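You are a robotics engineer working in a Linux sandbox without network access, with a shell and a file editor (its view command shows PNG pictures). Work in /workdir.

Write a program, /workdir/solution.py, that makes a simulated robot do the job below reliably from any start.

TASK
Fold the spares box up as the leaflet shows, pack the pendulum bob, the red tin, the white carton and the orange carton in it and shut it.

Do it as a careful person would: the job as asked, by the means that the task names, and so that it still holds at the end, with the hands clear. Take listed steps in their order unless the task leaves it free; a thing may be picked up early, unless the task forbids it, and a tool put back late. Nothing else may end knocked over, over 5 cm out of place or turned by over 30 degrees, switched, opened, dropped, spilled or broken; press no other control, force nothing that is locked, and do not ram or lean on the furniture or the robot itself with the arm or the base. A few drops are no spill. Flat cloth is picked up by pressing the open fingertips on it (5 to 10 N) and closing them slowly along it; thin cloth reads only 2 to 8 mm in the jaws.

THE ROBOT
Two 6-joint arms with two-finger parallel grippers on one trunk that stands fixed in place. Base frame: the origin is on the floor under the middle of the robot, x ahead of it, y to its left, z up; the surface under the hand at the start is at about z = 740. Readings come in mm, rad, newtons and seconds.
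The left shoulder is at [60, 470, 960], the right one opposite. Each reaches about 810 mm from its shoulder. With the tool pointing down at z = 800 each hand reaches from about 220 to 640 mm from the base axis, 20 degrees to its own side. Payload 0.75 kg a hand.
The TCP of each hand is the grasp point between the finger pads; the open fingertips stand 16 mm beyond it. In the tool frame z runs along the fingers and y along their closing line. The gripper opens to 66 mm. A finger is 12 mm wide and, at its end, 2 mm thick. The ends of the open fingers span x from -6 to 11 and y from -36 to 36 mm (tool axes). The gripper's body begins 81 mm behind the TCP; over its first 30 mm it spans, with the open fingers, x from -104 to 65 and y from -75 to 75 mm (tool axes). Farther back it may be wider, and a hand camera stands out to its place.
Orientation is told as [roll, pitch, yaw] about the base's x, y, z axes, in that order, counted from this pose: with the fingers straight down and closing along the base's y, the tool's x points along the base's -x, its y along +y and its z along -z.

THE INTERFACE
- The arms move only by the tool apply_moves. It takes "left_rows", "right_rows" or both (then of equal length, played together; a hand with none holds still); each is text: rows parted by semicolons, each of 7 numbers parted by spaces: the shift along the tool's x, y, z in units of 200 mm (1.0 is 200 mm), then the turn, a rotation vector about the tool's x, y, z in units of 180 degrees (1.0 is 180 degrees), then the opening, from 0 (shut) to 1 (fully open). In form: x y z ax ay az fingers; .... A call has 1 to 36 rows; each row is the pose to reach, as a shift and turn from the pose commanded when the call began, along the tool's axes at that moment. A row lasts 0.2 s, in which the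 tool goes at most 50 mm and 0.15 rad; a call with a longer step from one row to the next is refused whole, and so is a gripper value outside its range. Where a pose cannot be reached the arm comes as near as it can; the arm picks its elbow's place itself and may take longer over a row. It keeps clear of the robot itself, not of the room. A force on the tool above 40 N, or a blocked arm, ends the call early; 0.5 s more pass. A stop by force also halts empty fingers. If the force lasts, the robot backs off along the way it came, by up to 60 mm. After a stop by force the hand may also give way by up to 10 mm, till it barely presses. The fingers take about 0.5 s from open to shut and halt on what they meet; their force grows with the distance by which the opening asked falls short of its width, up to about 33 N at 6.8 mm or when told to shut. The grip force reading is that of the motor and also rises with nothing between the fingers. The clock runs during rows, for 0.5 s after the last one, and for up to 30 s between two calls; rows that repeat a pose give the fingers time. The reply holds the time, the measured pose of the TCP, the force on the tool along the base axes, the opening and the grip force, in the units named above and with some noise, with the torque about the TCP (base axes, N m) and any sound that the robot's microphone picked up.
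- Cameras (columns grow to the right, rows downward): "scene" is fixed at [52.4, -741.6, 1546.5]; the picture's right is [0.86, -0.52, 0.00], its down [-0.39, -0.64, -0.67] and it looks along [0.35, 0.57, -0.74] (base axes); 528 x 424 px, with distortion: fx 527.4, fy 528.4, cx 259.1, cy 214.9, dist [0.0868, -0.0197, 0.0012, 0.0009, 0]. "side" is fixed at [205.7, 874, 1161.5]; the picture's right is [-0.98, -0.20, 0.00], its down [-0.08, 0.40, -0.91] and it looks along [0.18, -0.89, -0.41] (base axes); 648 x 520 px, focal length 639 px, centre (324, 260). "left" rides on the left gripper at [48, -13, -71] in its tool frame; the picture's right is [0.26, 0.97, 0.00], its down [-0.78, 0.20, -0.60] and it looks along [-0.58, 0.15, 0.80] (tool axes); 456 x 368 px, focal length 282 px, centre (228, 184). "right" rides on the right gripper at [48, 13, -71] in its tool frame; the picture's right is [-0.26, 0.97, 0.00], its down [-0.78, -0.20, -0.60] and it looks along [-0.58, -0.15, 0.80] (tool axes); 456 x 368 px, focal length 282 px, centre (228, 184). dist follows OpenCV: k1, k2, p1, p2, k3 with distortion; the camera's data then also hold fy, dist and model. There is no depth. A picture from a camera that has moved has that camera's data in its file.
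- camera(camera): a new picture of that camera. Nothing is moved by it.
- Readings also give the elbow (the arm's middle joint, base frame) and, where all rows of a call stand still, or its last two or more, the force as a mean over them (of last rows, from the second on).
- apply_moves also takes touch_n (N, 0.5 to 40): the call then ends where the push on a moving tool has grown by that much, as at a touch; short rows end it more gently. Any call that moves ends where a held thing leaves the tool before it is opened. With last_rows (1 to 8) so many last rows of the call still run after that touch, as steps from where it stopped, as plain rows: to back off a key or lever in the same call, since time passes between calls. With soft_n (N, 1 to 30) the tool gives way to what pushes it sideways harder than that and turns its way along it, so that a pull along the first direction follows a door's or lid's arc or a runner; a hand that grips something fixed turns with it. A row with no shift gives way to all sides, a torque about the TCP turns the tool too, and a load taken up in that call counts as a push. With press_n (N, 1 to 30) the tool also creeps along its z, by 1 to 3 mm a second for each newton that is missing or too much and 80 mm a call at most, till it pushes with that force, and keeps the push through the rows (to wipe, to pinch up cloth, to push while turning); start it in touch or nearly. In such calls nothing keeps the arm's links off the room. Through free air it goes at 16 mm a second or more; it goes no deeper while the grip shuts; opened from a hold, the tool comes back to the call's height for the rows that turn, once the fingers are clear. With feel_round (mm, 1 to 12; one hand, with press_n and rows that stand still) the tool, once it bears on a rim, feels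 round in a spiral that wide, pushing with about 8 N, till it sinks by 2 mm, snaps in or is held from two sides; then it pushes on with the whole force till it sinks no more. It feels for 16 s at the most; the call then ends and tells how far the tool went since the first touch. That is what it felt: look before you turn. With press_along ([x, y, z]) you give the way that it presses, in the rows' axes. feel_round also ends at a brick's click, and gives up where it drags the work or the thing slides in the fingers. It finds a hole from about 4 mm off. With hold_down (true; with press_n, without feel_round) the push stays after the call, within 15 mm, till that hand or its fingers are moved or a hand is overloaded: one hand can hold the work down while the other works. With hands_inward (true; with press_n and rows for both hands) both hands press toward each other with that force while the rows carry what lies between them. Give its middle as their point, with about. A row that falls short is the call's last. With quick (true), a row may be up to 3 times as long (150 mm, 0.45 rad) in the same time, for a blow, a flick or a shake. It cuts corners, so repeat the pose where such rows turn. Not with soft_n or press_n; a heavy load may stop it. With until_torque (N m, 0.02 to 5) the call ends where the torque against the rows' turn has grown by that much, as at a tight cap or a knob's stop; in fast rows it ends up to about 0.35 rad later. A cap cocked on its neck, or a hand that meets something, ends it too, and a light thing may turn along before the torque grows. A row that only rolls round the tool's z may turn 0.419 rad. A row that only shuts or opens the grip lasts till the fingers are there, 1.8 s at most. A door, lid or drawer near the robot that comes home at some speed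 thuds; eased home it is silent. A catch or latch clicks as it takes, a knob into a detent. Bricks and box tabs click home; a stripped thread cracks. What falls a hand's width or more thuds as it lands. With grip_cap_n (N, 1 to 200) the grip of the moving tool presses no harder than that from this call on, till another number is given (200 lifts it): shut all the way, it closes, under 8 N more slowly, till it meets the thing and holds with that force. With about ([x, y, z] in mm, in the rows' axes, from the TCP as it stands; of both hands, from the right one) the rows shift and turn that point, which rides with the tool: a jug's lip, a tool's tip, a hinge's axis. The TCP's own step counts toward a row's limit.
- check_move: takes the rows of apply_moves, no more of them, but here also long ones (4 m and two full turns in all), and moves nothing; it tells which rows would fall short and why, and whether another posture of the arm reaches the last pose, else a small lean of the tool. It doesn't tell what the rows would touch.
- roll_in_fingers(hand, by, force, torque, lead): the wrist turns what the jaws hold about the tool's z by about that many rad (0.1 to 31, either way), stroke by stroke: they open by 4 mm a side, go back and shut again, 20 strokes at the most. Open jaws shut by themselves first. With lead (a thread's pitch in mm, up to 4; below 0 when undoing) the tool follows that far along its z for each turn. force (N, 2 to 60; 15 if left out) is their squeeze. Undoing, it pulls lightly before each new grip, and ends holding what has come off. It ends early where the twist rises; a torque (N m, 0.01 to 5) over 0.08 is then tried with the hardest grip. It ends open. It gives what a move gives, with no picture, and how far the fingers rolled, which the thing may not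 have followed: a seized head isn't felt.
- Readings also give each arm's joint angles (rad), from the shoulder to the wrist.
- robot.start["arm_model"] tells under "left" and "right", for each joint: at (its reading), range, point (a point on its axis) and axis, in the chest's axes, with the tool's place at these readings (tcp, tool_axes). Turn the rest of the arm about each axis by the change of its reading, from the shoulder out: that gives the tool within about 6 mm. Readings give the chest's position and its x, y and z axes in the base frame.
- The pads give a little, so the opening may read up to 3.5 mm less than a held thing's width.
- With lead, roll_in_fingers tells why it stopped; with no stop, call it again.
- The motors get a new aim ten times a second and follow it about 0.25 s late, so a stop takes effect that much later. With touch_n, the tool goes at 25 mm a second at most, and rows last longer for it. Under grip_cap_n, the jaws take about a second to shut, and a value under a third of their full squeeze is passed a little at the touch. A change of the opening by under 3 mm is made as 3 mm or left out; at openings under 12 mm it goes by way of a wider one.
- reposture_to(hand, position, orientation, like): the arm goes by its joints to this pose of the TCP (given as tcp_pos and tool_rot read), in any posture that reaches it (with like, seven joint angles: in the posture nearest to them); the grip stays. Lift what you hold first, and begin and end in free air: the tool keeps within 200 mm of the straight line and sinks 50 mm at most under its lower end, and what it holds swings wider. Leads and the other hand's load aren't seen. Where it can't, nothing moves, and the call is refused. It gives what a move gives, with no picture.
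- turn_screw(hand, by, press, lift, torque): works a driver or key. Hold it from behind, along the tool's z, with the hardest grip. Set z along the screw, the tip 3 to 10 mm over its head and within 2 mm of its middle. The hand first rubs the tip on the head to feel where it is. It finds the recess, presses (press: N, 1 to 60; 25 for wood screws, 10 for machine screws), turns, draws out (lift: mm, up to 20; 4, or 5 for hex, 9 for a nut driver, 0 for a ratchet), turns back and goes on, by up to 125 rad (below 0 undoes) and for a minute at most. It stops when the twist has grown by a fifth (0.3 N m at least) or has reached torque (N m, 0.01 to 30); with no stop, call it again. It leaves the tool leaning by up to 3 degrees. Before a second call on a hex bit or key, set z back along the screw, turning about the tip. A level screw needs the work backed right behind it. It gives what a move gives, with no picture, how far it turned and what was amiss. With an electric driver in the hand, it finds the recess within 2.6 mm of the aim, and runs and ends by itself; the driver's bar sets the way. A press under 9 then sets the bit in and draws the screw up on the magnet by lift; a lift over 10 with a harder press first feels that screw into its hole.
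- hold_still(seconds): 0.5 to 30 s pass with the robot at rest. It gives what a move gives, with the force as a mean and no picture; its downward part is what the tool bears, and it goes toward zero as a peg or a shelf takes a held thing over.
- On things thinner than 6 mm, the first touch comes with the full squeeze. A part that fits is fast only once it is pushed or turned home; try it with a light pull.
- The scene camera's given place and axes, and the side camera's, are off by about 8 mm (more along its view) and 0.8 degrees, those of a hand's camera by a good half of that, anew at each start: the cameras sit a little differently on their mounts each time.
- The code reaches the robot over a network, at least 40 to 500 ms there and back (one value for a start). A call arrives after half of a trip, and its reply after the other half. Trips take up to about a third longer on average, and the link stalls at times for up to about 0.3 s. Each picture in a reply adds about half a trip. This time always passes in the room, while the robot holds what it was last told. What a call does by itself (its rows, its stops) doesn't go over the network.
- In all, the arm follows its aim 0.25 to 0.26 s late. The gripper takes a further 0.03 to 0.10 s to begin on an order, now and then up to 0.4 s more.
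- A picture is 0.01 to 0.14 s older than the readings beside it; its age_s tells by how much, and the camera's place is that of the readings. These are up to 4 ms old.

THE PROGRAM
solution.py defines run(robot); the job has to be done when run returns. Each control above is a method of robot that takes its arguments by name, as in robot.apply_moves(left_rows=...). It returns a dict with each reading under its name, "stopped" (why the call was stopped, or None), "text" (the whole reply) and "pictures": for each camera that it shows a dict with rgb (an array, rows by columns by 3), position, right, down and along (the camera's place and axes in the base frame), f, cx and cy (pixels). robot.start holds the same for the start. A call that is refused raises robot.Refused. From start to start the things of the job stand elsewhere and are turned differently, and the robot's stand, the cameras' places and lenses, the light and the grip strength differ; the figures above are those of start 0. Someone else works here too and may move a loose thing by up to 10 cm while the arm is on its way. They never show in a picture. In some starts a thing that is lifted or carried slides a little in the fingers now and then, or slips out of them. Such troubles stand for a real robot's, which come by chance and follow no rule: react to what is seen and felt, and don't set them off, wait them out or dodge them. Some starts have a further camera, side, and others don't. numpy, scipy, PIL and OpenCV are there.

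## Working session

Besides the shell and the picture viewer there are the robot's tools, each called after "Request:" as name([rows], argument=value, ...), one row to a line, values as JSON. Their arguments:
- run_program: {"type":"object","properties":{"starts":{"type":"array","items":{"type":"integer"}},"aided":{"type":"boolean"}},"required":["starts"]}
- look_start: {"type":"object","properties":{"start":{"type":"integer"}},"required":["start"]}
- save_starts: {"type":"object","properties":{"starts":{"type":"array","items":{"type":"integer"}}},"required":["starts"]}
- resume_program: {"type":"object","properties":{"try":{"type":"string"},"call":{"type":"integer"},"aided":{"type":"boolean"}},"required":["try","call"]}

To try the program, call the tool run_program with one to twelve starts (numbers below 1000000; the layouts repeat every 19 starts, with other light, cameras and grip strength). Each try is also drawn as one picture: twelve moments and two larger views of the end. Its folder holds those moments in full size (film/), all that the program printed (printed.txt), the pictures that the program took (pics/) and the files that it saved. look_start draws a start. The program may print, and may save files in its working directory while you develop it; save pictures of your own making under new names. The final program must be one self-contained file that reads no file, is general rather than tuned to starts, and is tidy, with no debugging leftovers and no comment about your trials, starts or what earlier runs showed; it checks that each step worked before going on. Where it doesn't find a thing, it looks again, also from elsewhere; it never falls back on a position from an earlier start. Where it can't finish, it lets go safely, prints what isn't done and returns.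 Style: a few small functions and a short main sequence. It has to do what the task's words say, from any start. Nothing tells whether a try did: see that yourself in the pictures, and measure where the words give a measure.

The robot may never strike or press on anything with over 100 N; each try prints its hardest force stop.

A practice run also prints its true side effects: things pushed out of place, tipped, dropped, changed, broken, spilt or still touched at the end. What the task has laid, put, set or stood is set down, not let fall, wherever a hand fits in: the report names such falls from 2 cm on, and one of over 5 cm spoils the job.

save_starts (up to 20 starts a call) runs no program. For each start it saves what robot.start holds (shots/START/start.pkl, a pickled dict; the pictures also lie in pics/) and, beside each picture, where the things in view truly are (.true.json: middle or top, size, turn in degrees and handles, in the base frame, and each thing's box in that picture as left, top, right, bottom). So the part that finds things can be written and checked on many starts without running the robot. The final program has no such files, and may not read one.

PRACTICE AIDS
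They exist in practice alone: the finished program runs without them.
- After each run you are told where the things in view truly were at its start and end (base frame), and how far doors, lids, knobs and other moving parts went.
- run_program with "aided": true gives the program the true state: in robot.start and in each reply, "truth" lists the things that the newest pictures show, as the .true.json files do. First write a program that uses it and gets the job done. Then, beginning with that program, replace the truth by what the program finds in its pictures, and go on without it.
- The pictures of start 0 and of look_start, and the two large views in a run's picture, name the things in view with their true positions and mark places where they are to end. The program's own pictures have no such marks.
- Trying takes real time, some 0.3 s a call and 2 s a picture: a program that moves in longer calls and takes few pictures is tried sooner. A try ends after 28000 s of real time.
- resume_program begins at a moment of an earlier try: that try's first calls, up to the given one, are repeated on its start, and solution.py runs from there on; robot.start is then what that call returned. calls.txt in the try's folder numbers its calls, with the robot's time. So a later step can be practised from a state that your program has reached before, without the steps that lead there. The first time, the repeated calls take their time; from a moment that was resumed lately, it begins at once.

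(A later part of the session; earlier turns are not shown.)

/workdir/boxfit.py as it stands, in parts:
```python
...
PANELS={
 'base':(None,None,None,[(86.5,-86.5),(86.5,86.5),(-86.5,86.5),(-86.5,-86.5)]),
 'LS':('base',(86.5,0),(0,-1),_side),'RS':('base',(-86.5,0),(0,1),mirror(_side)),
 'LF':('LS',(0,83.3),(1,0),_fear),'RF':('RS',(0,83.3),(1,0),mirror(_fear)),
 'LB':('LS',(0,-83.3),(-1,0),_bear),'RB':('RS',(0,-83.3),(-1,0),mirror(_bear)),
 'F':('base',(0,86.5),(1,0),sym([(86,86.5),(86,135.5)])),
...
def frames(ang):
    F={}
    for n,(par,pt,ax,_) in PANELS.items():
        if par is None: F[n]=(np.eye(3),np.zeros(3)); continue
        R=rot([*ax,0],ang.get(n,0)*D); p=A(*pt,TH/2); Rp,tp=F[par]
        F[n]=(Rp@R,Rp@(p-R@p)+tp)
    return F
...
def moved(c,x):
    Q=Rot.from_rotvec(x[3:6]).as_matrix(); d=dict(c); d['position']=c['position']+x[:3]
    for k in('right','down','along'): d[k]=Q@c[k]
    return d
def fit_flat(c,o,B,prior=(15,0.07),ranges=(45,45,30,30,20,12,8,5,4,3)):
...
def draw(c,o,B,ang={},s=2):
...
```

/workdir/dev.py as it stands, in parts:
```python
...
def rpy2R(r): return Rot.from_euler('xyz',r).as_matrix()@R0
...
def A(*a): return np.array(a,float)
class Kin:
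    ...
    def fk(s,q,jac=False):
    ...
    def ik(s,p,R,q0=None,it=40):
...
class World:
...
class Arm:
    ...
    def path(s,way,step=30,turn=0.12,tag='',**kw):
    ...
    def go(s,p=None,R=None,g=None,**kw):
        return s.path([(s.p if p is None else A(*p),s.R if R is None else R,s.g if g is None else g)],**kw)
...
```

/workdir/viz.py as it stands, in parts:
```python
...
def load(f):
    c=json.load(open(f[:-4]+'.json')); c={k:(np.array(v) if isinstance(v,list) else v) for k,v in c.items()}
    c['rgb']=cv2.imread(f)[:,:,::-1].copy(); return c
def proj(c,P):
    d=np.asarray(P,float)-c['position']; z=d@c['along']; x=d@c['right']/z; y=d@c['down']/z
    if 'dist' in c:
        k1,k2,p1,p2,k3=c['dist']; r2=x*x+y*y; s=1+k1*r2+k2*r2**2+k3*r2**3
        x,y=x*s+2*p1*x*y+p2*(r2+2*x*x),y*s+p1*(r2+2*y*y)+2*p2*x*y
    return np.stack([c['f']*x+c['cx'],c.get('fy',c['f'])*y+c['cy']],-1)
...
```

```bash
cd /workdir
cat > calan.py <<'EOF'
from boxfit import *
import pickle
out={}
for s in (14,3,16):
    d=pickle.load(open(f'runs/008_start{s}/cal.pkl','rb')); o,B=d['o'],d['B']
    for e in d['data']:
        x,i=fit_flat(e['c'],o,B); e['x']=x; e['n']=i['n']; e['rms']=i['rms']
        w=1/(1+(i['res']/0.6)**2)/0.6**2; e['H']=i['J'].T@(i['J']*w[:,None])
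        e['c']={k:v for k,v in e['c'].items() if k!='rgb'}
    out[s]=d
pickle.dump(out,open('cal_fit.pkl','wb'))
EOF
python3 calan.py; cat > calan2.py <<'EOF'
from boxfit import *
import pickle
np.set_printoptions(precision=2)
out=pickle.load(open('cal_fit.pkl','rb'))
for s,d in out.items():
  for side in ('right','left'):
    K=Kin(d['model'][side]); E=[e for e in d['data'] if e['side']==side and e['n']>90 and e['rms']<0.6]
    rows={k:[] for k in 'abcd'}; ys=[]; Ls=[]; fke=[]
    for e in E:
        r=e['r']; q=A(*r[side+'_joint angles'])[[0,1,3,4,5,6]]; p,R,J,P=K.fk(q,True); c=e['c']
        fke.append(p-A(*r[side+'_tcp_pos']))
        W=J[3:].T; Jc=np.vstack([np.cross(W,c['position']-P).T,W.T])
        # gravity torque (rough masses)
        coms=[(1,(P[1]+P[2])/2,0.8),(2,(P[2]+P[3])/2,0.5),(3,(P[3]+P[4])/2,0.4),(4,(P[4]+P[5])/2,0.1),(5,p-R[:,2]*95-R[:,0]*12,0.8)]
        tau=np.array([sum(np.cross(cm-P[j],[0,0,-9.81*m])@W[j] for k,cm,m in coms if k>=j) for j in range(6)])/1000
        M=np.zeros((6,6)); M[:3,:3]=R; M[3:,3:]=R
        L=np.linalg.cholesky(np.linalg.inv(np.linalg.inv(e['H']+1e-6*np.eye(6))+np.diag([.4]*3+[.001]*3)**2)).T
        Bx=np.zeros((6,3)); Bx[0,0]=Bx[1,1]=1; Bx[5,2]=1; Bx[:3,2]=np.cross([0,0,1],c['position']-d['o'])
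        e.update(Jc=Jc,tau=tau,M=M,L=L,Bx=Bx,p=p,q=q)
    print(s,side,len(E),'fk err',np.abs(fke).max(0),'mean x',np.mean([e['x'] for e in E],0)*A(1,1,1,1/D,1/D,1/D),'sd',np.std([e['x'] for e in E],0)*A(1,1,1,1/D,1/D,1/D))
    for name in ('off','off+grav','off+grav+sign'):
        As=[]
        for e in E:
            cols=[e['Jc'],e['M'],e['Bx']]; pr=[.05]*6+[4]*3+[.008]*3+[.5,.5,.006]
            if 'grav' in name: cols.append(e['Jc'][:,1:]*e['tau'][1:]); pr+=[.01,.01,.05,.05,.05]
            if 'sign' in name: cols.append(e['Jc'][:,1:]*np.tanh(e['tau'][1:]/0.05)); pr+=[.02]*5
            As.append(np.hstack(cols))
        Aw=np.vstack([e['L']@a for e,a in zip(E,As)]); y=np.concatenate([e['L']@e['x'] for e in E])
        th=np.linalg.solve(Aw.T@Aw+np.diag(1/np.array(pr)**2),Aw.T@y)
        res=np.array([e['x']-a@th for e,a in zip(E,As)])
        print('   ',name,'chi',np.sqrt(np.mean((Aw@th-y)**2)).round(2),'res',np.median(abs(res),0)*1.48*A(1,1,1,1/D,1/D,1/D),'off',th[:6]/D,'mount',th[6:9],th[9:12]/D,th[15:]/D)
EOF
python3 calan2.py
```

```text
14 right 24 fk err [0.72 0.76 0.72] mean x [  5.67 -13.     9.03  -0.48   3.62   1.42] sd [4.45 3.45 3.12 1.88 0.82 1.03]
    off chi 1.52 res [0.9  1.17 0.65 0.15 0.22 0.11] off [-1.86  0.01 -0.3   2.03  4.02 -2.6 ] mount [ 4.28 -1.53 -4.51] [ 0.06  0.13 -0.03] []
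    off+grav chi 1.5 res [0.99 1.25 0.53 0.13 0.22 0.12] off [-1.86  0.19 -0.44  2.05  4.08 -2.64] mount [ 4.37 -1.52 -4.34] [ 0.07  0.1  -0.03] [-0.02  0.01  0.28 -0.04  0.36]
    off+grav+sign chi 1.47 res [0.98 1.23 0.55 0.13 0.22 0.13] off [-1.87  0.21 -0.38  2.06  4.06 -2.64] mount [ 4.38 -1.45 -4.49] [ 0.06  0.12 -0.03] [-0.02  0.01  0.69  0.01  2.12  0.03 -0.06 -0.11 -0.02 -0.14]
14 left 26 fk err [0.66 0.4  0.7 ] mean x [ 2.79 -6.53 -4.77 -1.12 -1.55 -5.08] sd [2.29 3.23 2.23 1.16 1.61 0.92]
    off chi 1.12 res [1.22 0.68 0.58 0.08 0.17 0.05] off [ 0.29 -0.03  0.28 -0.1  -1.02 -5.59] mount [-7.14 -1.22  2.62] [-0.   -0.04  0.18] []
    off+grav chi 1.1 res [1.17 0.62 0.64 0.07 0.16 0.06] off [ 0.29 -0.12  0.06 -0.1  -0.98 -5.62] mount [-7.2  -1.19  2.79] [-0.01 -0.04  0.18] [ 0.01  0.05  0.   -0.07  1.28]
    off+grav+sign chi 1.1 res [1.16 0.6  0.65 0.07 0.16 0.06] off [ 0.29 -0.1   0.08 -0.1  -0.97 -5.62] mount [-7.21 -1.19  2.82] [-0.01 -0.04  0.18] [ 0.01  0.04 -0.02 -0.03 -0.65 -0.02  0.01  0.01 -0.    0.14]
3 right 24 fk err [0.7  0.6  0.64] mean x [ 3.57 -4.96  4.59  1.58  1.63 -1.35] sd [2.31 2.17 1.53 0.65 0.59 0.39]
    off chi 1.1 res [0.96 1.05 0.38 0.09 0.15 0.12] off [-1.15 -0.12  0.02  2.29  0.76 -0.57] mount [ 1.03 -4.76 -3.92] [-0.35 -0.23  0.04] []
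    off+grav chi 1.08 res [0.93 0.88 0.41 0.09 0.14 0.1 ] off [-1.14 -0.14  0.22  2.28  0.78 -0.57] mount [ 1.08 -4.77 -3.83] [-0.35 -0.25  0.04] [ 0.   -0.06  0.09  0.1  -0.73]
    off+grav+sign chi 1.08 res [0.93 0.89 0.41 0.09 0.14 0.09] off [-1.14 -0.12  0.19  2.28  0.78 -0.57] mount [ 1.08 -4.77 -3.86] [-0.36 -0.25  0.04] [ 0.   -0.06  0.14  0.08  0.46 -0.02  0.03 -0.01  0.   -0.08]
3 left 26 fk err [0.72 0.78 0.84] mean x [-4.79  3.94  8.53 -1.    0.61  1.2 ] sd [2.75 3.01 2.5  0.38 0.32 0.27]
    off chi 1.06 res [0.81 0.5  0.92 0.09 0.2  0.1 ] off [-0.14 -0.08 -0.01  1.19 -0.62  0.71] mount [ 8.37 -2.16 -6.67] [-0.31 -0.08 -0.03] []
    off+grav chi 1.04 res [0.85 0.48 1.   0.09 0.21 0.1 ] off [-0.15 -0.21  0.22  1.22 -0.58  0.67] mount [ 8.33 -2.15 -6.48] [-0.32 -0.07 -0.04] [ 0.01 -0.06  0.09 -0.06  0.81]
    off+grav+sign chi 1.04 res [0.82 0.46 0.98 0.09 0.2  0.09] off [-0.15 -0.18  0.21  1.22 -0.59  0.67] mount [ 8.34 -2.14 -6.48] [-0.32 -0.06 -0.03] [ 0.01 -0.06  0.13 -0.13 -0.64 -0.03  0.03 -0.02  0.01  0.1 ]
16 right 26 fk err [0.39 0.45 0.36] mean x [ 0.83 -3.42 -2.49  1.07  1.7  -1.32] sd [3.11 2.47 2.72 0.87 0.58 0.49]
    off chi 1.21 res [0.91 0.97 0.72 0.08 0.16 0.06] off [-1.43 -0.34  0.51  2.56  0.94 -0.24] mount [-3.22  0.96  3.45] [ 0.47  0.03 -0.03] []
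    off+grav chi 1.15 res [1.02 0.99 0.67 0.08 0.15 0.06] off [-1.43 -0.64  0.71  2.55  0.92 -0.22] mount [-3.29  0.89  3.53] [ 0.45  0.04 -0.02] [ 0.03 -0.03 -0.13  0.21 -0.11]
    off+grav+sign chi 1.14 res [1.02 0.97 0.68 0.08 0.16 0.07] off [-1.43 -0.55  0.59  2.55  0.91 -0.21] mount [-3.29  0.9   3.5 ] [ 0.45  0.05 -0.02] [ 0.03 -0.02  0.06  0.06  0.71 -0.09  0.1  -0.05  0.03 -0.06]
16 left 26 fk err [0.6  0.57 0.7 ] mean x [-1.52 -5.17 -3.33 -2.58  0.35  0.15] sd [1.17 1.34 2.26 0.2  0.67 0.84]
    off chi 1.29 res [1.02 0.78 0.62 0.08 0.11 0.11] off [ 0.03 -0.19 -0.3   1.88 -1.9  -0.93] mount [-1.49  2.06  6.05] [-0.    0.4   0.03] []
    off+grav chi 1.26 res [0.97 0.69 0.67 0.08 0.09 0.11] off [ 0.02 -0.08  0.3   1.91 -1.87 -0.95] mount [-1.35  2.06  5.75] [-0.04  0.39  0.04] [-0.   -0.16 -0.04 -0.2  -0.17]
    off+grav+sign chi 1.26 res [0.96 0.68 0.67 0.08 0.1  0.11] off [ 0.02 -0.07  0.25  1.91 -1.87 -0.95] mount [-1.35  2.05  5.76] [-0.04  0.39  0.04] [-0.   -0.16 -0.02 -0.13 -1.42 -0.01  0.04 -0.   -0.01  0.09]
```

```bash
cd /workdir
cat > tips.py <<'EOF'
from boxfit import *
import pickle
from scipy.optimize import least_squares
np.set_printoptions(precision=2)
mounts={(14,'right'):[4.28,-1.53,-4.51,.06,.13,-.03],(14,'left'):[-7.14,-1.22,2.62,0,-.04,.18],(3,'right'):[1.03,-4.76,-3.92,-.35,-.23,.04],(3,'left'):[8.37,-2.16,-6.67,-.31,-.08,-.03],(16,'right'):[-3.22,.96,3.45,.47,.03,-.03],(16,'left'):[-1.49,2.06,6.05,0,.4,.03]}
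ims=[]
for (s,side),m in mounts.items():
    d=pickle.load(open(f'runs/008_start{s}/cal.pkl','rb')); E=[e for e in d['data'] if e['side']==side]
    med=np.percentile([e['c']['rgb'].max(2) for e in E],70,axis=0).astype(np.uint8)
    e=E[0]; c=e['c']; p=A(*e['r'][side+'_tcp_pos']); R=rpy2R(e['r'][side+'_tool_rot'])
    ct=[dict(position=rpy2R(e['r'][side+'_tool_rot']).T@(e['c']['position']-A(*e['r'][side+'_tcp_pos'])),**{k:rpy2R(e['r'][side+'_tool_rot']).T@e['c'][k] for k in('right','down','along')}) for e in E]
    cn={k:np.mean([x[k] for x in ct],0) for k in ct[0]}; cn.update(f=c['f'],cx=c['cx'],cy=c['cy'])
    with np.printoptions(precision=4): print(s,side,cn)
    cm=moved(cn,np.r_[m[:3],A(*m[3:])*D])
    im=cv2.cvtColor(cv2.resize(med,None,fx=3,fy=3,interpolation=cv2.INTER_CUBIC),cv2.COLOR_GRAY2BGR)
    for y in(-33,33):
        for x in(-2.5,7.5):
            cv2.circle(im,tuple((proj(cm,A(x,y,16))*3).astype(int)),3,(0,0,255),-1)
    ims.append(im[210:660,250:1100])
    cm['gray']=med; pickle.dump(cm,open(f'v/tip_{s}_{side}.pkl','wb'))
cv2.imwrite('v/a.png',np.vstack([np.hstack(ims[i:i+2]) for i in(0,2,4)]))
EOF
python3 tips.py
```

```text
14 right {'position': array([ 47.4442,  12.7747, -71.4056]), 'right': array([-0.256 ,  0.9667,  0.0003]), 'down': array([-0.7754, -0.2052, -0.5972]), 'along': array([-0.5773, -0.1531,  0.8021]), 'f': 282.0, 'cx': 228.0, 'cy': 184.0}
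14 left {'position': array([ 48.1823, -12.4531, -70.9361]), 'right': array([ 0.2558,  0.9667, -0.0003]), 'down': array([-0.7756,  0.205 , -0.597 ]), 'along': array([-0.5771,  0.153 ,  0.8022]), 'f': 282.0, 'cx': 228.0, 'cy': 184.0}
3 right {'position': array([ 48.6791,  13.1563, -71.2879]), 'right': array([-0.2564,  0.9666,  0.0004]), 'down': array([-0.7756, -0.2055, -0.5969]), 'along': array([-0.5768, -0.1533,  0.8023]), 'f': 282.0, 'cx': 228.0, 'cy': 184.0}
3 left {'position': array([ 48.099 , -13.0077, -70.6892]), 'right': array([0.2555, 0.9668, 0.    ]), 'down': array([-0.7758,  0.2051, -0.5967]), 'along': array([-0.5769,  0.1525,  0.8025]), 'f': 282.0, 'cx': 228.0, 'cy': 184.0}
16 right {'position': array([ 47.373 ,  12.3339, -71.5809]), 'right': array([-0.2563,  0.9666, -0.0011]), 'down': array([-0.7755, -0.2063, -0.5967]), 'along': array([-0.577 , -0.1521,  0.8024]), 'f': 282.0, 'cx': 228.0, 'cy': 184.0}
16 left {'position': array([ 48.0595, -12.3568, -70.8401]), 'right': array([0.2558, 0.9667, 0.0001]), 'down': array([-0.7763,  0.2055, -0.5959]), 'along': array([-0.5761,  0.1524,  0.8031]), 'f': 282.0, 'cx': 228.0, 'cy': 184.0}
```

View /workdir/v/a.png

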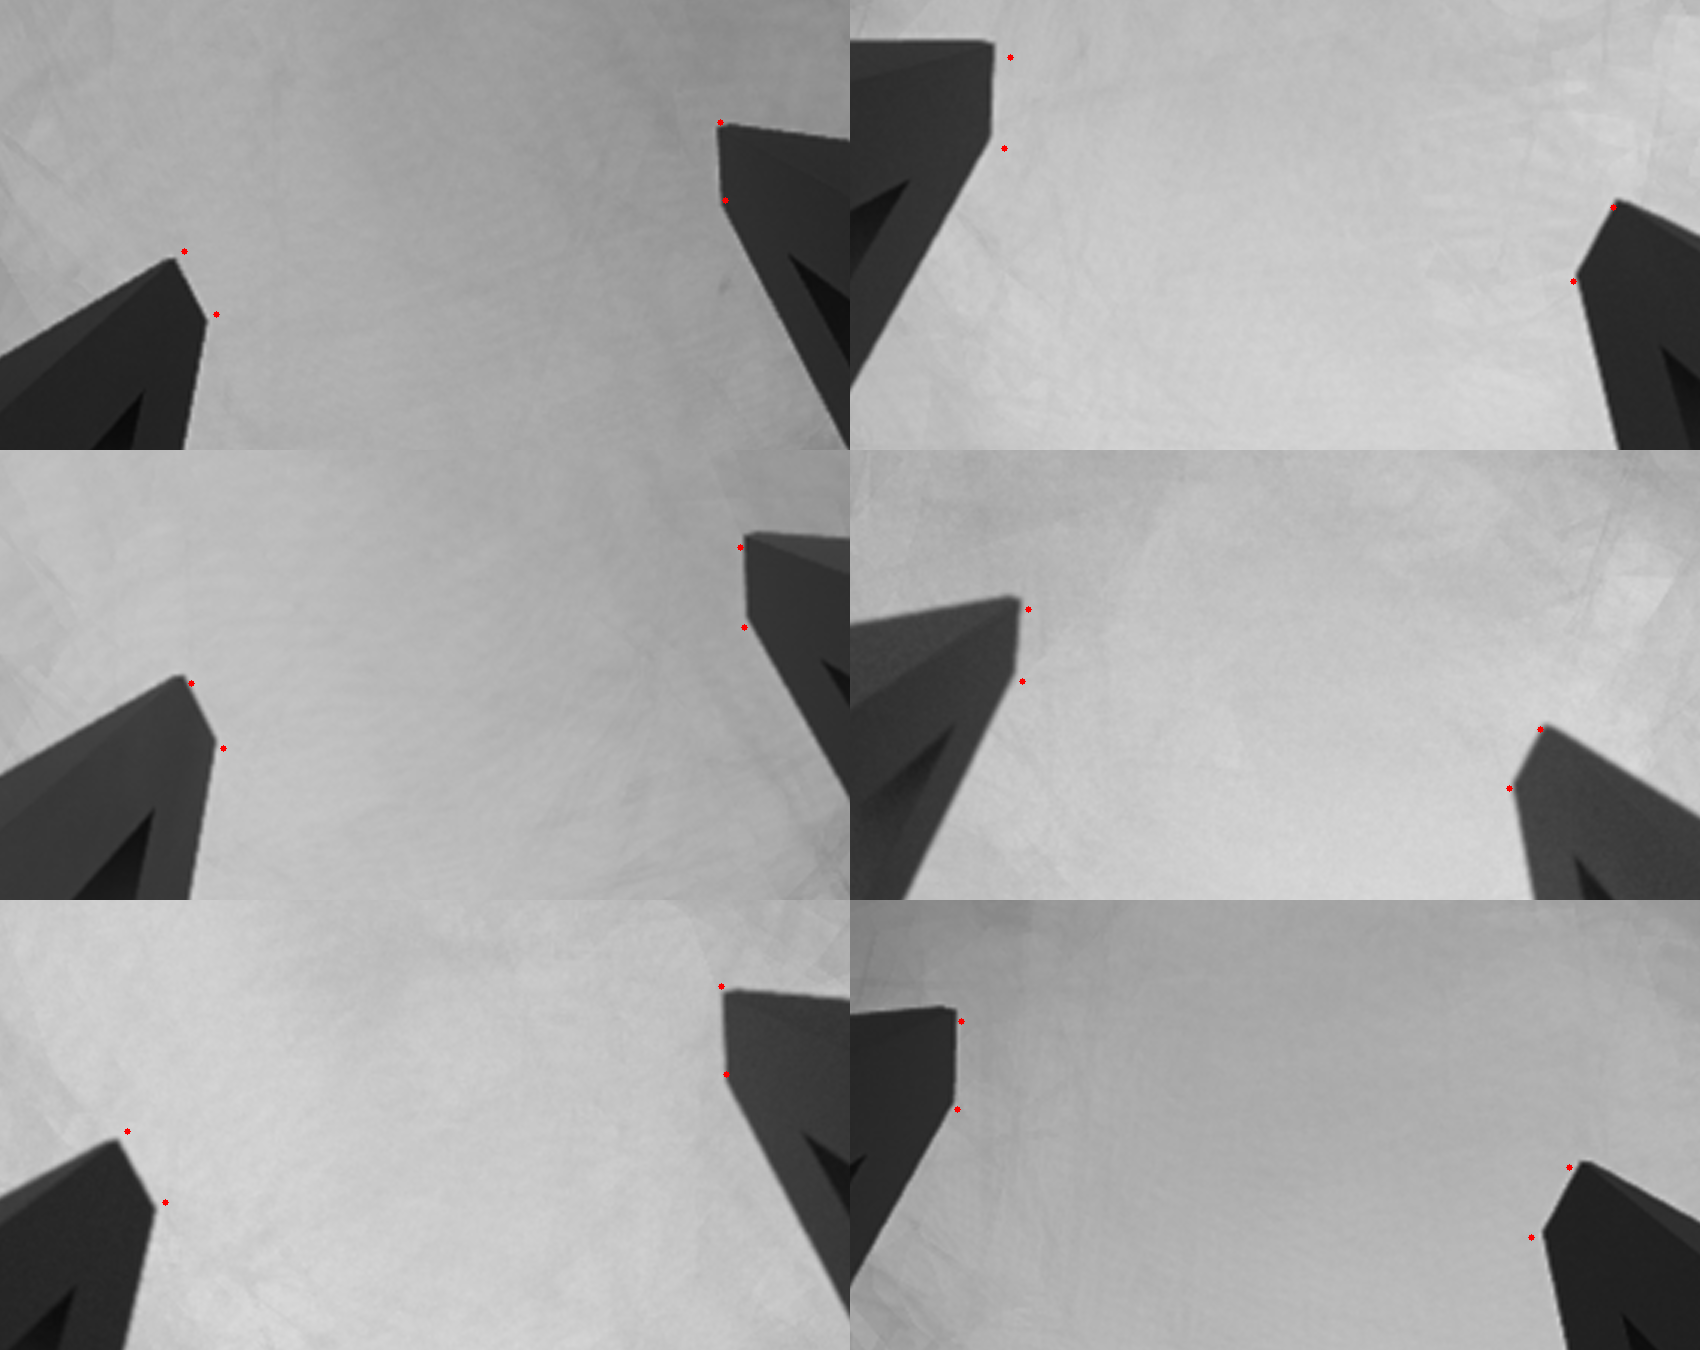

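```bash
cd /workdir
cat > solution.py <<'EOF'
import sys; sys.path.insert(0,'/workdir')
from dev import *
def run(robot):
    sys.stdout=open('log.txt','w')
    w=World(robot); L=w.arm['left']; R=w.arm['right']
    data=[]; rng=np.random.default_rng(1)
    for a,other,park,sg in ((R,L,(300,400,1000),-1),(L,R,(300,-520,1000),1)):
        other.go(park,rpy2R([0,0,0]))
        K=Kin(robot.start['arm_model'][a.side])
        for base,Rb in (((350,sg*50,860),rpy2R([0,-0.5,-sg*1.0])),((330,sg*250,860),rpy2R([0,0,-sg*0.5])),((420,sg*30,860),rpy2R([0,-1.0,-sg*1.0]))):
            a.go(base,Rb)
            for k in range(30):
                s=rng.choice([3,8,20,30]); p=np.clip(a.p+rng.normal(0,s,3),A(*base)-40,A(*base)+40); Rt=Rot.from_rotvec(rng.normal(0,.1,3)).as_matrix()@Rb if s>10 else a.R
                q0=a.q; a.go(p,Rt,step=rng.choice([3,10,30]))
                data.append(dict(side=a.side,r={k:v for k,v in w.r.items() if k not in('text','truth','pictures')},p=a.p,R=a.R,q0=q0))
        a.go((330,sg*200,1000),rpy2R([0,0,0]))
    pickle.dump(dict(data=data,model=robot.start['arm_model']),open('fr.pkl','wb'))
    sys.stdout.flush()
EOF
```

```text
(no output)
```

Request:
run_program(starts=[14,3], aided=true)

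```text
start 14: the program ran to its end; ended at 284 s after 190 calls; force stops 0; side effects: none; picture: runs/009_start14/film.png
truly, at the start (base frame, mm): spares box middle [365.0, -130.0, 741.0], turned 171.0 degrees; pendulum bob middle [343.0, 99.0, 749.0], turned -134.0 degrees; spares box inside top [365.0, -131.0, 743.0], turned 171.0 degrees; red tin middle [439.0, 160.0, 749.0], turned 12.0 degrees; white carton middle [322.0, 244.0, 749.0], turned 73.0 degrees; orange carton middle [583.0, -30.0, 750.0], turned -1.0 degrees; spares box right side middle [255.0, -112.0, 741.0], turned to 0.0 degrees (shut 90.0, open 0.0); spares box back wall middle [348.0, -240.0, 741.0], turned to -0.0 degrees (shut 90.0, open 0.0); spares box front wall middle [382.0, -20.0, 741.0], turned to -0.0 degrees (shut 90.0, open 0.0); spares box right back ear middle [238.0, -222.0, 741.0], turned to 0.0 degrees (shut 90.0, open 0.0); spares box left side middle [475.0, -147.0, 741.0], turned to 0.0 degrees (shut 90.0, open 0.0); spares box right front ear middle [273.0, -1.0, 741.0], turned to -0.0 degrees (shut 90.0, open 0.0); spares box wall top middle [387.0, 8.0, 741.0], turned to -0.0 degrees (shut 90.0, open 0.0); spares box left back ear middle [458.0, -256.0, 741.0], turned to 0.0 degrees (shut 90.0, open 0.0); spares box inner wall middle [391.0, 35.0, 741.0], turned to 0.0 degrees (shut 90.0, open 0.0); spares box left front ear middle [492.0, -36.0, 741.0], turned to -0.0 degrees (shut 90.0, open 0.0)
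truly, at the end (base frame, mm): spares box middle [365.0, -130.0, 741.0], turned 171.0 degrees; pendulum bob middle [343.0, 99.0, 749.0], turned -134.0 degrees; spares box inside top [365.0, -131.0, 743.0], turned 171.0 degrees; red tin middle [439.0, 160.0, 749.0], turned 12.0 degrees; white carton middle [322.0, 244.0, 749.0], turned 73.0 degrees; orange carton middle [583.0, -30.0, 750.0], turned -1.0 degrees; spares box inner wall middle [391.0, 35.0, 741.0], turned to 0.0 degrees (shut 90.0, open 0.0); spares box wall top middle [387.0, 8.0, 741.0], turned to -0.0 degrees (shut 90.0, open 0.0); spares box front wall middle [382.0, -20.0, 741.0], turned to -0.0 degrees (shut 90.0, open 0.0); spares box leaflet middle [774.0, -206.0, 873.0], turned -92.0 degrees; spares box right front ear middle [273.0, -1.0, 741.0], turned to -0.0 degrees (shut 90.0, open 0.0); spares box left front ear middle [492.0, -36.0, 741.0], turned to -0.0 degrees (shut 90.0, open 0.0); spares box left back ear middle [458.0, -256.0, 741.0], turned to 0.0 degrees (shut 90.0, open 0.0); spares box left lid wing middle [431.0, -363.0, 741.0], turned to 0.0 degrees (shut 90.0, open 0.0); spares box right side middle [255.0, -112.0, 741.0], turned to 0.0 degrees (shut 90.0, open 0.0); pendulum spider middle [452.0, 330.0, 765.0], turned -92.0 degrees
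truly, parts that move: spares box right side turns from 90 (shut) to 0 (open) degrees: 0 at the start, 0 to 0 on the way, 0 at the end; spares box back wall turns from 90 (shut) to 0 (open) degrees: -0 at the start, -0 to -0 on the way, -0 at the end; spares box front wall turns from 90 (shut) to 0 (open) degrees: -0 at the start, -0 to -0 on the way, -0 at the end; spares box right back ear turns from 90 (shut) to 0 (open) degrees: 0 at the start, 0 to 0 on the way, 0 at the end; spares box left side turns from 90 (shut) to 0 (open) degrees: 0 at the start, 0 to 0 on the way, 0 at the end; spares box right front ear turns from 90 (shut) to 0 (open) degrees: -0 at the start, -0 to -0 on the way, -0 at the end; spares box wall top turns from 90 (shut) to 0 (open) degrees: -0 at the start, -0 to -0 on the way, -0 at the end; spares box left back ear turns from 90 (shut) to 0 (open) degrees: 0 at the start, 0 to 0 on the way, 0 at the end

start 3: the program ran to its end; ended at 267 s after 190 calls; force stops 0; side effects: none; picture: runs/009_start3/film.png
truly, at the start (base frame, mm): spares box middle [390.0, -164.0, 741.0], turned 164.0 degrees; pendulum bob middle [472.0, 149.0, 749.0], turned -8.0 degrees; spares box inside top [390.0, -165.0, 743.0], turned 164.0 degrees; red tin middle [422.0, 54.0, 749.0], turned -123.0 degrees; white carton middle [388.0, 319.0, 749.0], turned -88.0 degrees; orange carton middle [637.0, 106.0, 750.0], turned -164.0 degrees; spares box right side middle [283.0, -133.0, 741.0], turned to 0.0 degrees (shut 90.0, open 0.0); spares box right front ear middle [314.0, -25.0, 741.0], turned to -0.0 degrees (shut 90.0, open 0.0); pendulum spider middle [452.0, 330.0, 765.0], turned -92.0 degrees; spares box front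 wall middle [421.0, -57.0, 741.0], turned to -0.0 degrees (shut 90.0, open 0.0); spares box wall top middle [428.0, -30.0, 741.0], turned to -0.0 degrees (shut 90.0, open 0.0); spares box right back ear middle [253.0, -240.0, 741.0], turned to 0.0 degrees (shut 90.0, open 0.0); spares box back wall middle [360.0, -271.0, 741.0], turned to -0.0 degrees (shut 90.0, open 0.0); spares box inner wall middle [436.0, -3.0, 741.0], turned to 0.0 degrees (shut 90.0, open 0.0); spares box left side middle [497.0, -194.0, 741.0], turned to 0.0 degrees (shut 90.0, open 0.0); spares box left front ear middle [528.0, -86.0, 741.0], turned to -0.0 degrees (shut 90.0, open 0.0)
truly, at the end (base frame, mm): spares box middle [390.0, -164.0, 741.0], turned 164.0 degrees; pendulum bob middle [472.0, 149.0, 749.0], turned -8.0 degrees; spares box inside top [390.0, -165.0, 743.0], turned 164.0 degrees; red tin middle [422.0, 54.0, 749.0], turned -123.0 degrees; white carton middle [388.0, 319.0, 749.0], turned -88.0 degrees; orange carton middle [637.0, 106.0, 750.0], turned -164.0 degrees; spares box inner wall middle [436.0, -3.0, 741.0], turned to 0.0 degrees (shut 90.0, open 0.0); spares box right front ear middle [314.0, -25.0, 741.0], turned to -0.0 degrees (shut 90.0, open 0.0); spares box left back ear middle [467.0, -300.0, 741.0], turned to 0.0 degrees (shut 90.0, open 0.0); spares box wall top middle [428.0, -30.0, 741.0], turned to -0.0 degrees (shut 90.0, open 0.0); spares box left lid wing middle [427.0, -403.0, 741.0], turned to 0.0 degrees (shut 90.0, open 0.0); spares box front wall middle [421.0, -57.0, 741.0], turned to -0.0 degrees (shut 90.0, open 0.0); spares box leaflet middle [797.0, -200.0, 873.0], turned -85.0 degrees; spares box left side middle [497.0, -194.0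, 741.0], turned to 0.0 degrees (shut 90.0, open 0.0); pendulum spider middle [452.0, 330.0, 765.0], turned -92.0 degrees; spares box right side middle [283.0, -133.0, 741.0], turned to 0.0 degrees (shut 90.0, open 0.0)
truly, parts that move: spares box right side turns from 90 (shut) to 0 (open) degrees: 0 at the start, 0 to 0 on the way, 0 at the end; spares box right front ear turns from 90 (shut) to 0 (open) degrees: -0 at the start, -0 to -0 on the way, -0 at the end; spares box front wall turns from 90 (shut) to 0 (open) degrees: -0 at the start, -0 to -0 on the way, -0 at the end; spares box wall top turns from 90 (shut) to 0 (open) degrees: -0 at the start, -0 to -0 on the way, -0 at the end; spares box right back ear turns from 90 (shut) to 0 (open) degrees: 0 at the start, 0 to 0 on the way, 0 at the end; spares box back wall turns from 90 (shut) to 0 (open) degrees: -0 at the start, -0 to -0 on the way, -0 at the end; spares box inner wall turns from 90 (shut) to 0 (open) degrees: 0 at the start, 0 to 0 on the way, 0 at the end; spares box left side turns from 90 (shut) to 0 (open) degrees: 0 at the start, 0 to 0 on the way, 0 at the end
```

```bash
cd /workdir; cat > fran.py <<'EOF'
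from dev import *
import cv2
np.set_printoptions(precision=3)
img=np.full((4*2*150,6*300,3),255,np.uint8); row=0
for s in (14,3):
  d=pickle.load(open(f'runs/009_start{s}/fr.pkl','rb'))
  for side in('right','left'):
    K=Kin(d['model'][side]); E=[e for e in d['data'] if e['side']==side]; Q=[];T=[];DQ=[];QQ=[]
    for e in E:
        r=e['r']; q=A(*r[side+'_joint angles'])[[0,1,3,4,5,6]]; p,R,J,P=K.fk(q,True)
        qm,_=K.ik(A(*r[side+'_tcp_pos']),rpy2R(r[side+'_tool_rot']),q)
        qc,err=K.ik(e['p'],e['R'],q)
        if err>1: continue
        tau=J.T@np.r_[A(*r[side+'_wrist_force'])/1000,r[side+'_ft_torque']]
        Q.append(qc-qm); T.append(-tau); DQ.append(q-e['q0']); QQ.append(q)
    Q,T,DQ=map(np.array,(Q,T,DQ)); print(s,side,len(Q))
    for j in range(6):
        k=np.polyfit(Q[:,j],T[:,j],1); m=abs(DQ[:,j])>0.01
        up=Q[m&(DQ[:,j]>0),j]; dn=Q[m&(DQ[:,j]<0),j]
        print('  j',j,'Kp %.1f t0 %.2f res %.2f'%(k[0],k[1],np.std(T[:,j]-np.polyval(k,Q[:,j]))),'lag up %.4f+-%.4f dn %.4f+-%.4f'%(up.mean(),up.std(),dn.mean(),dn.std()))
        for a,b in zip(DQ[:,j],Q[:,j]): cv2.circle(img,(int(j*300+150+np.clip(a*1500,-145,145)),int(row*300+150-np.clip(b*4000,-145,145))),2,(0,0,0),-1)
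        cv2.line(img,(j*300,row*300+150),(j*300+300,row*300+150),(0,0,255)); cv2.line(img,(j*300+150,row*300),(j*300+150,row*300+300),(0,0,255))
    row+=1
cv2.imwrite('v/a.png',img)
EOF
python3 fran.py
```

```text
14 right 88
  j 0 Kp 4.6 t0 -0.11 res 0.43 lag up 0.0036+-0.0042 dn -0.0015+-0.0045
  j 1 Kp -0.6 t0 -0.35 res 1.13 lag up 0.0475+-0.0825 dn 0.0471+-0.0961
  j 2 Kp 3.0 t0 0.67 res 2.62 lag up -0.0445+-0.1010 dn -0.0912+-0.1313
  j 3 Kp -0.1 t0 0.02 res 0.14 lag up 0.1802+-0.4361 dn 0.1721+-0.4326
  j 4 Kp 0.1 t0 0.23 res 1.37 lag up 0.0510+-0.0887 dn -0.0073+-0.0210
  j 5 Kp -0.0 t0 0.00 res 0.06 lag up -0.1931+-0.4567 dn -0.2105+-0.4637
14 left 80
  j 0 Kp 8.5 t0 -0.02 res 0.46 lag up 0.0046+-0.0047 dn 0.0009+-0.0073
  j 1 Kp 30.3 t0 -0.11 res 1.64 lag up 0.0021+-0.0150 dn -0.0220+-0.0173
  j 2 Kp 17.6 t0 -0.20 res 2.45 lag up 0.0198+-0.0280 dn 0.0028+-0.0299
  j 3 Kp 0.1 t0 -0.00 res 0.16 lag up 0.0328+-0.0874 dn -0.0876+-0.2885
  j 4 Kp -0.6 t0 0.07 res 1.37 lag up -0.0067+-0.0160 dn -0.0172+-0.0258
  j 5 Kp -0.1 t0 -0.00 res 0.08 lag up 0.0649+-0.2620 dn -0.0190+-0.1146
3 right 88
  j 0 Kp 1.5 t0 -0.08 res 0.44 lag up 0.0103+-0.0215 dn 0.0030+-0.0152
  j 1 Kp -0.9 t0 -0.34 res 1.27 lag up 0.0497+-0.0872 dn 0.0551+-0.1016
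  j 2 Kp 2.9 t0 0.62 res 2.10 lag up -0.0570+-0.1273 dn -0.1111+-0.1695
  j 3 Kp -0.0 t0 0.03 res 0.13 lag up 0.0333+-0.5460 dn 0.0472+-0.5677
  j 4 Kp 0.3 t0 0.28 res 1.13 lag up 0.0299+-0.1037 dn -0.0176+-0.0467
  j 5 Kp 0.0 t0 0.01 res 0.06 lag up -0.0420+-0.5731 dn -0.1009+-0.5155
3 left 80
  j 0 Kp -2.0 t0 -0.01 res 0.45 lag up 0.0037+-0.0052 dn 0.0011+-0.0077
  j 1 Kp 30.6 t0 -0.12 res 1.62 lag up 0.0004+-0.0170 dn -0.0211+-0.0165
  j 2 Kp 18.1 t0 -0.17 res 2.72 lag up 0.0187+-0.0293 dn 0.0025+-0.0303
  j 3 Kp 0.1 t0 0.01 res 0.16 lag up 0.0241+-0.1279 dn -0.0725+-0.2898
  j 4 Kp 0.3 t0 0.11 res 1.48 lag up -0.0050+-0.0152 dn -0.0169+-0.0246
  j 5 Kp -0.0 t0 0.00 res 0.06 lag up 0.0666+-0.2631 dn -0.0320+-0.1384
```

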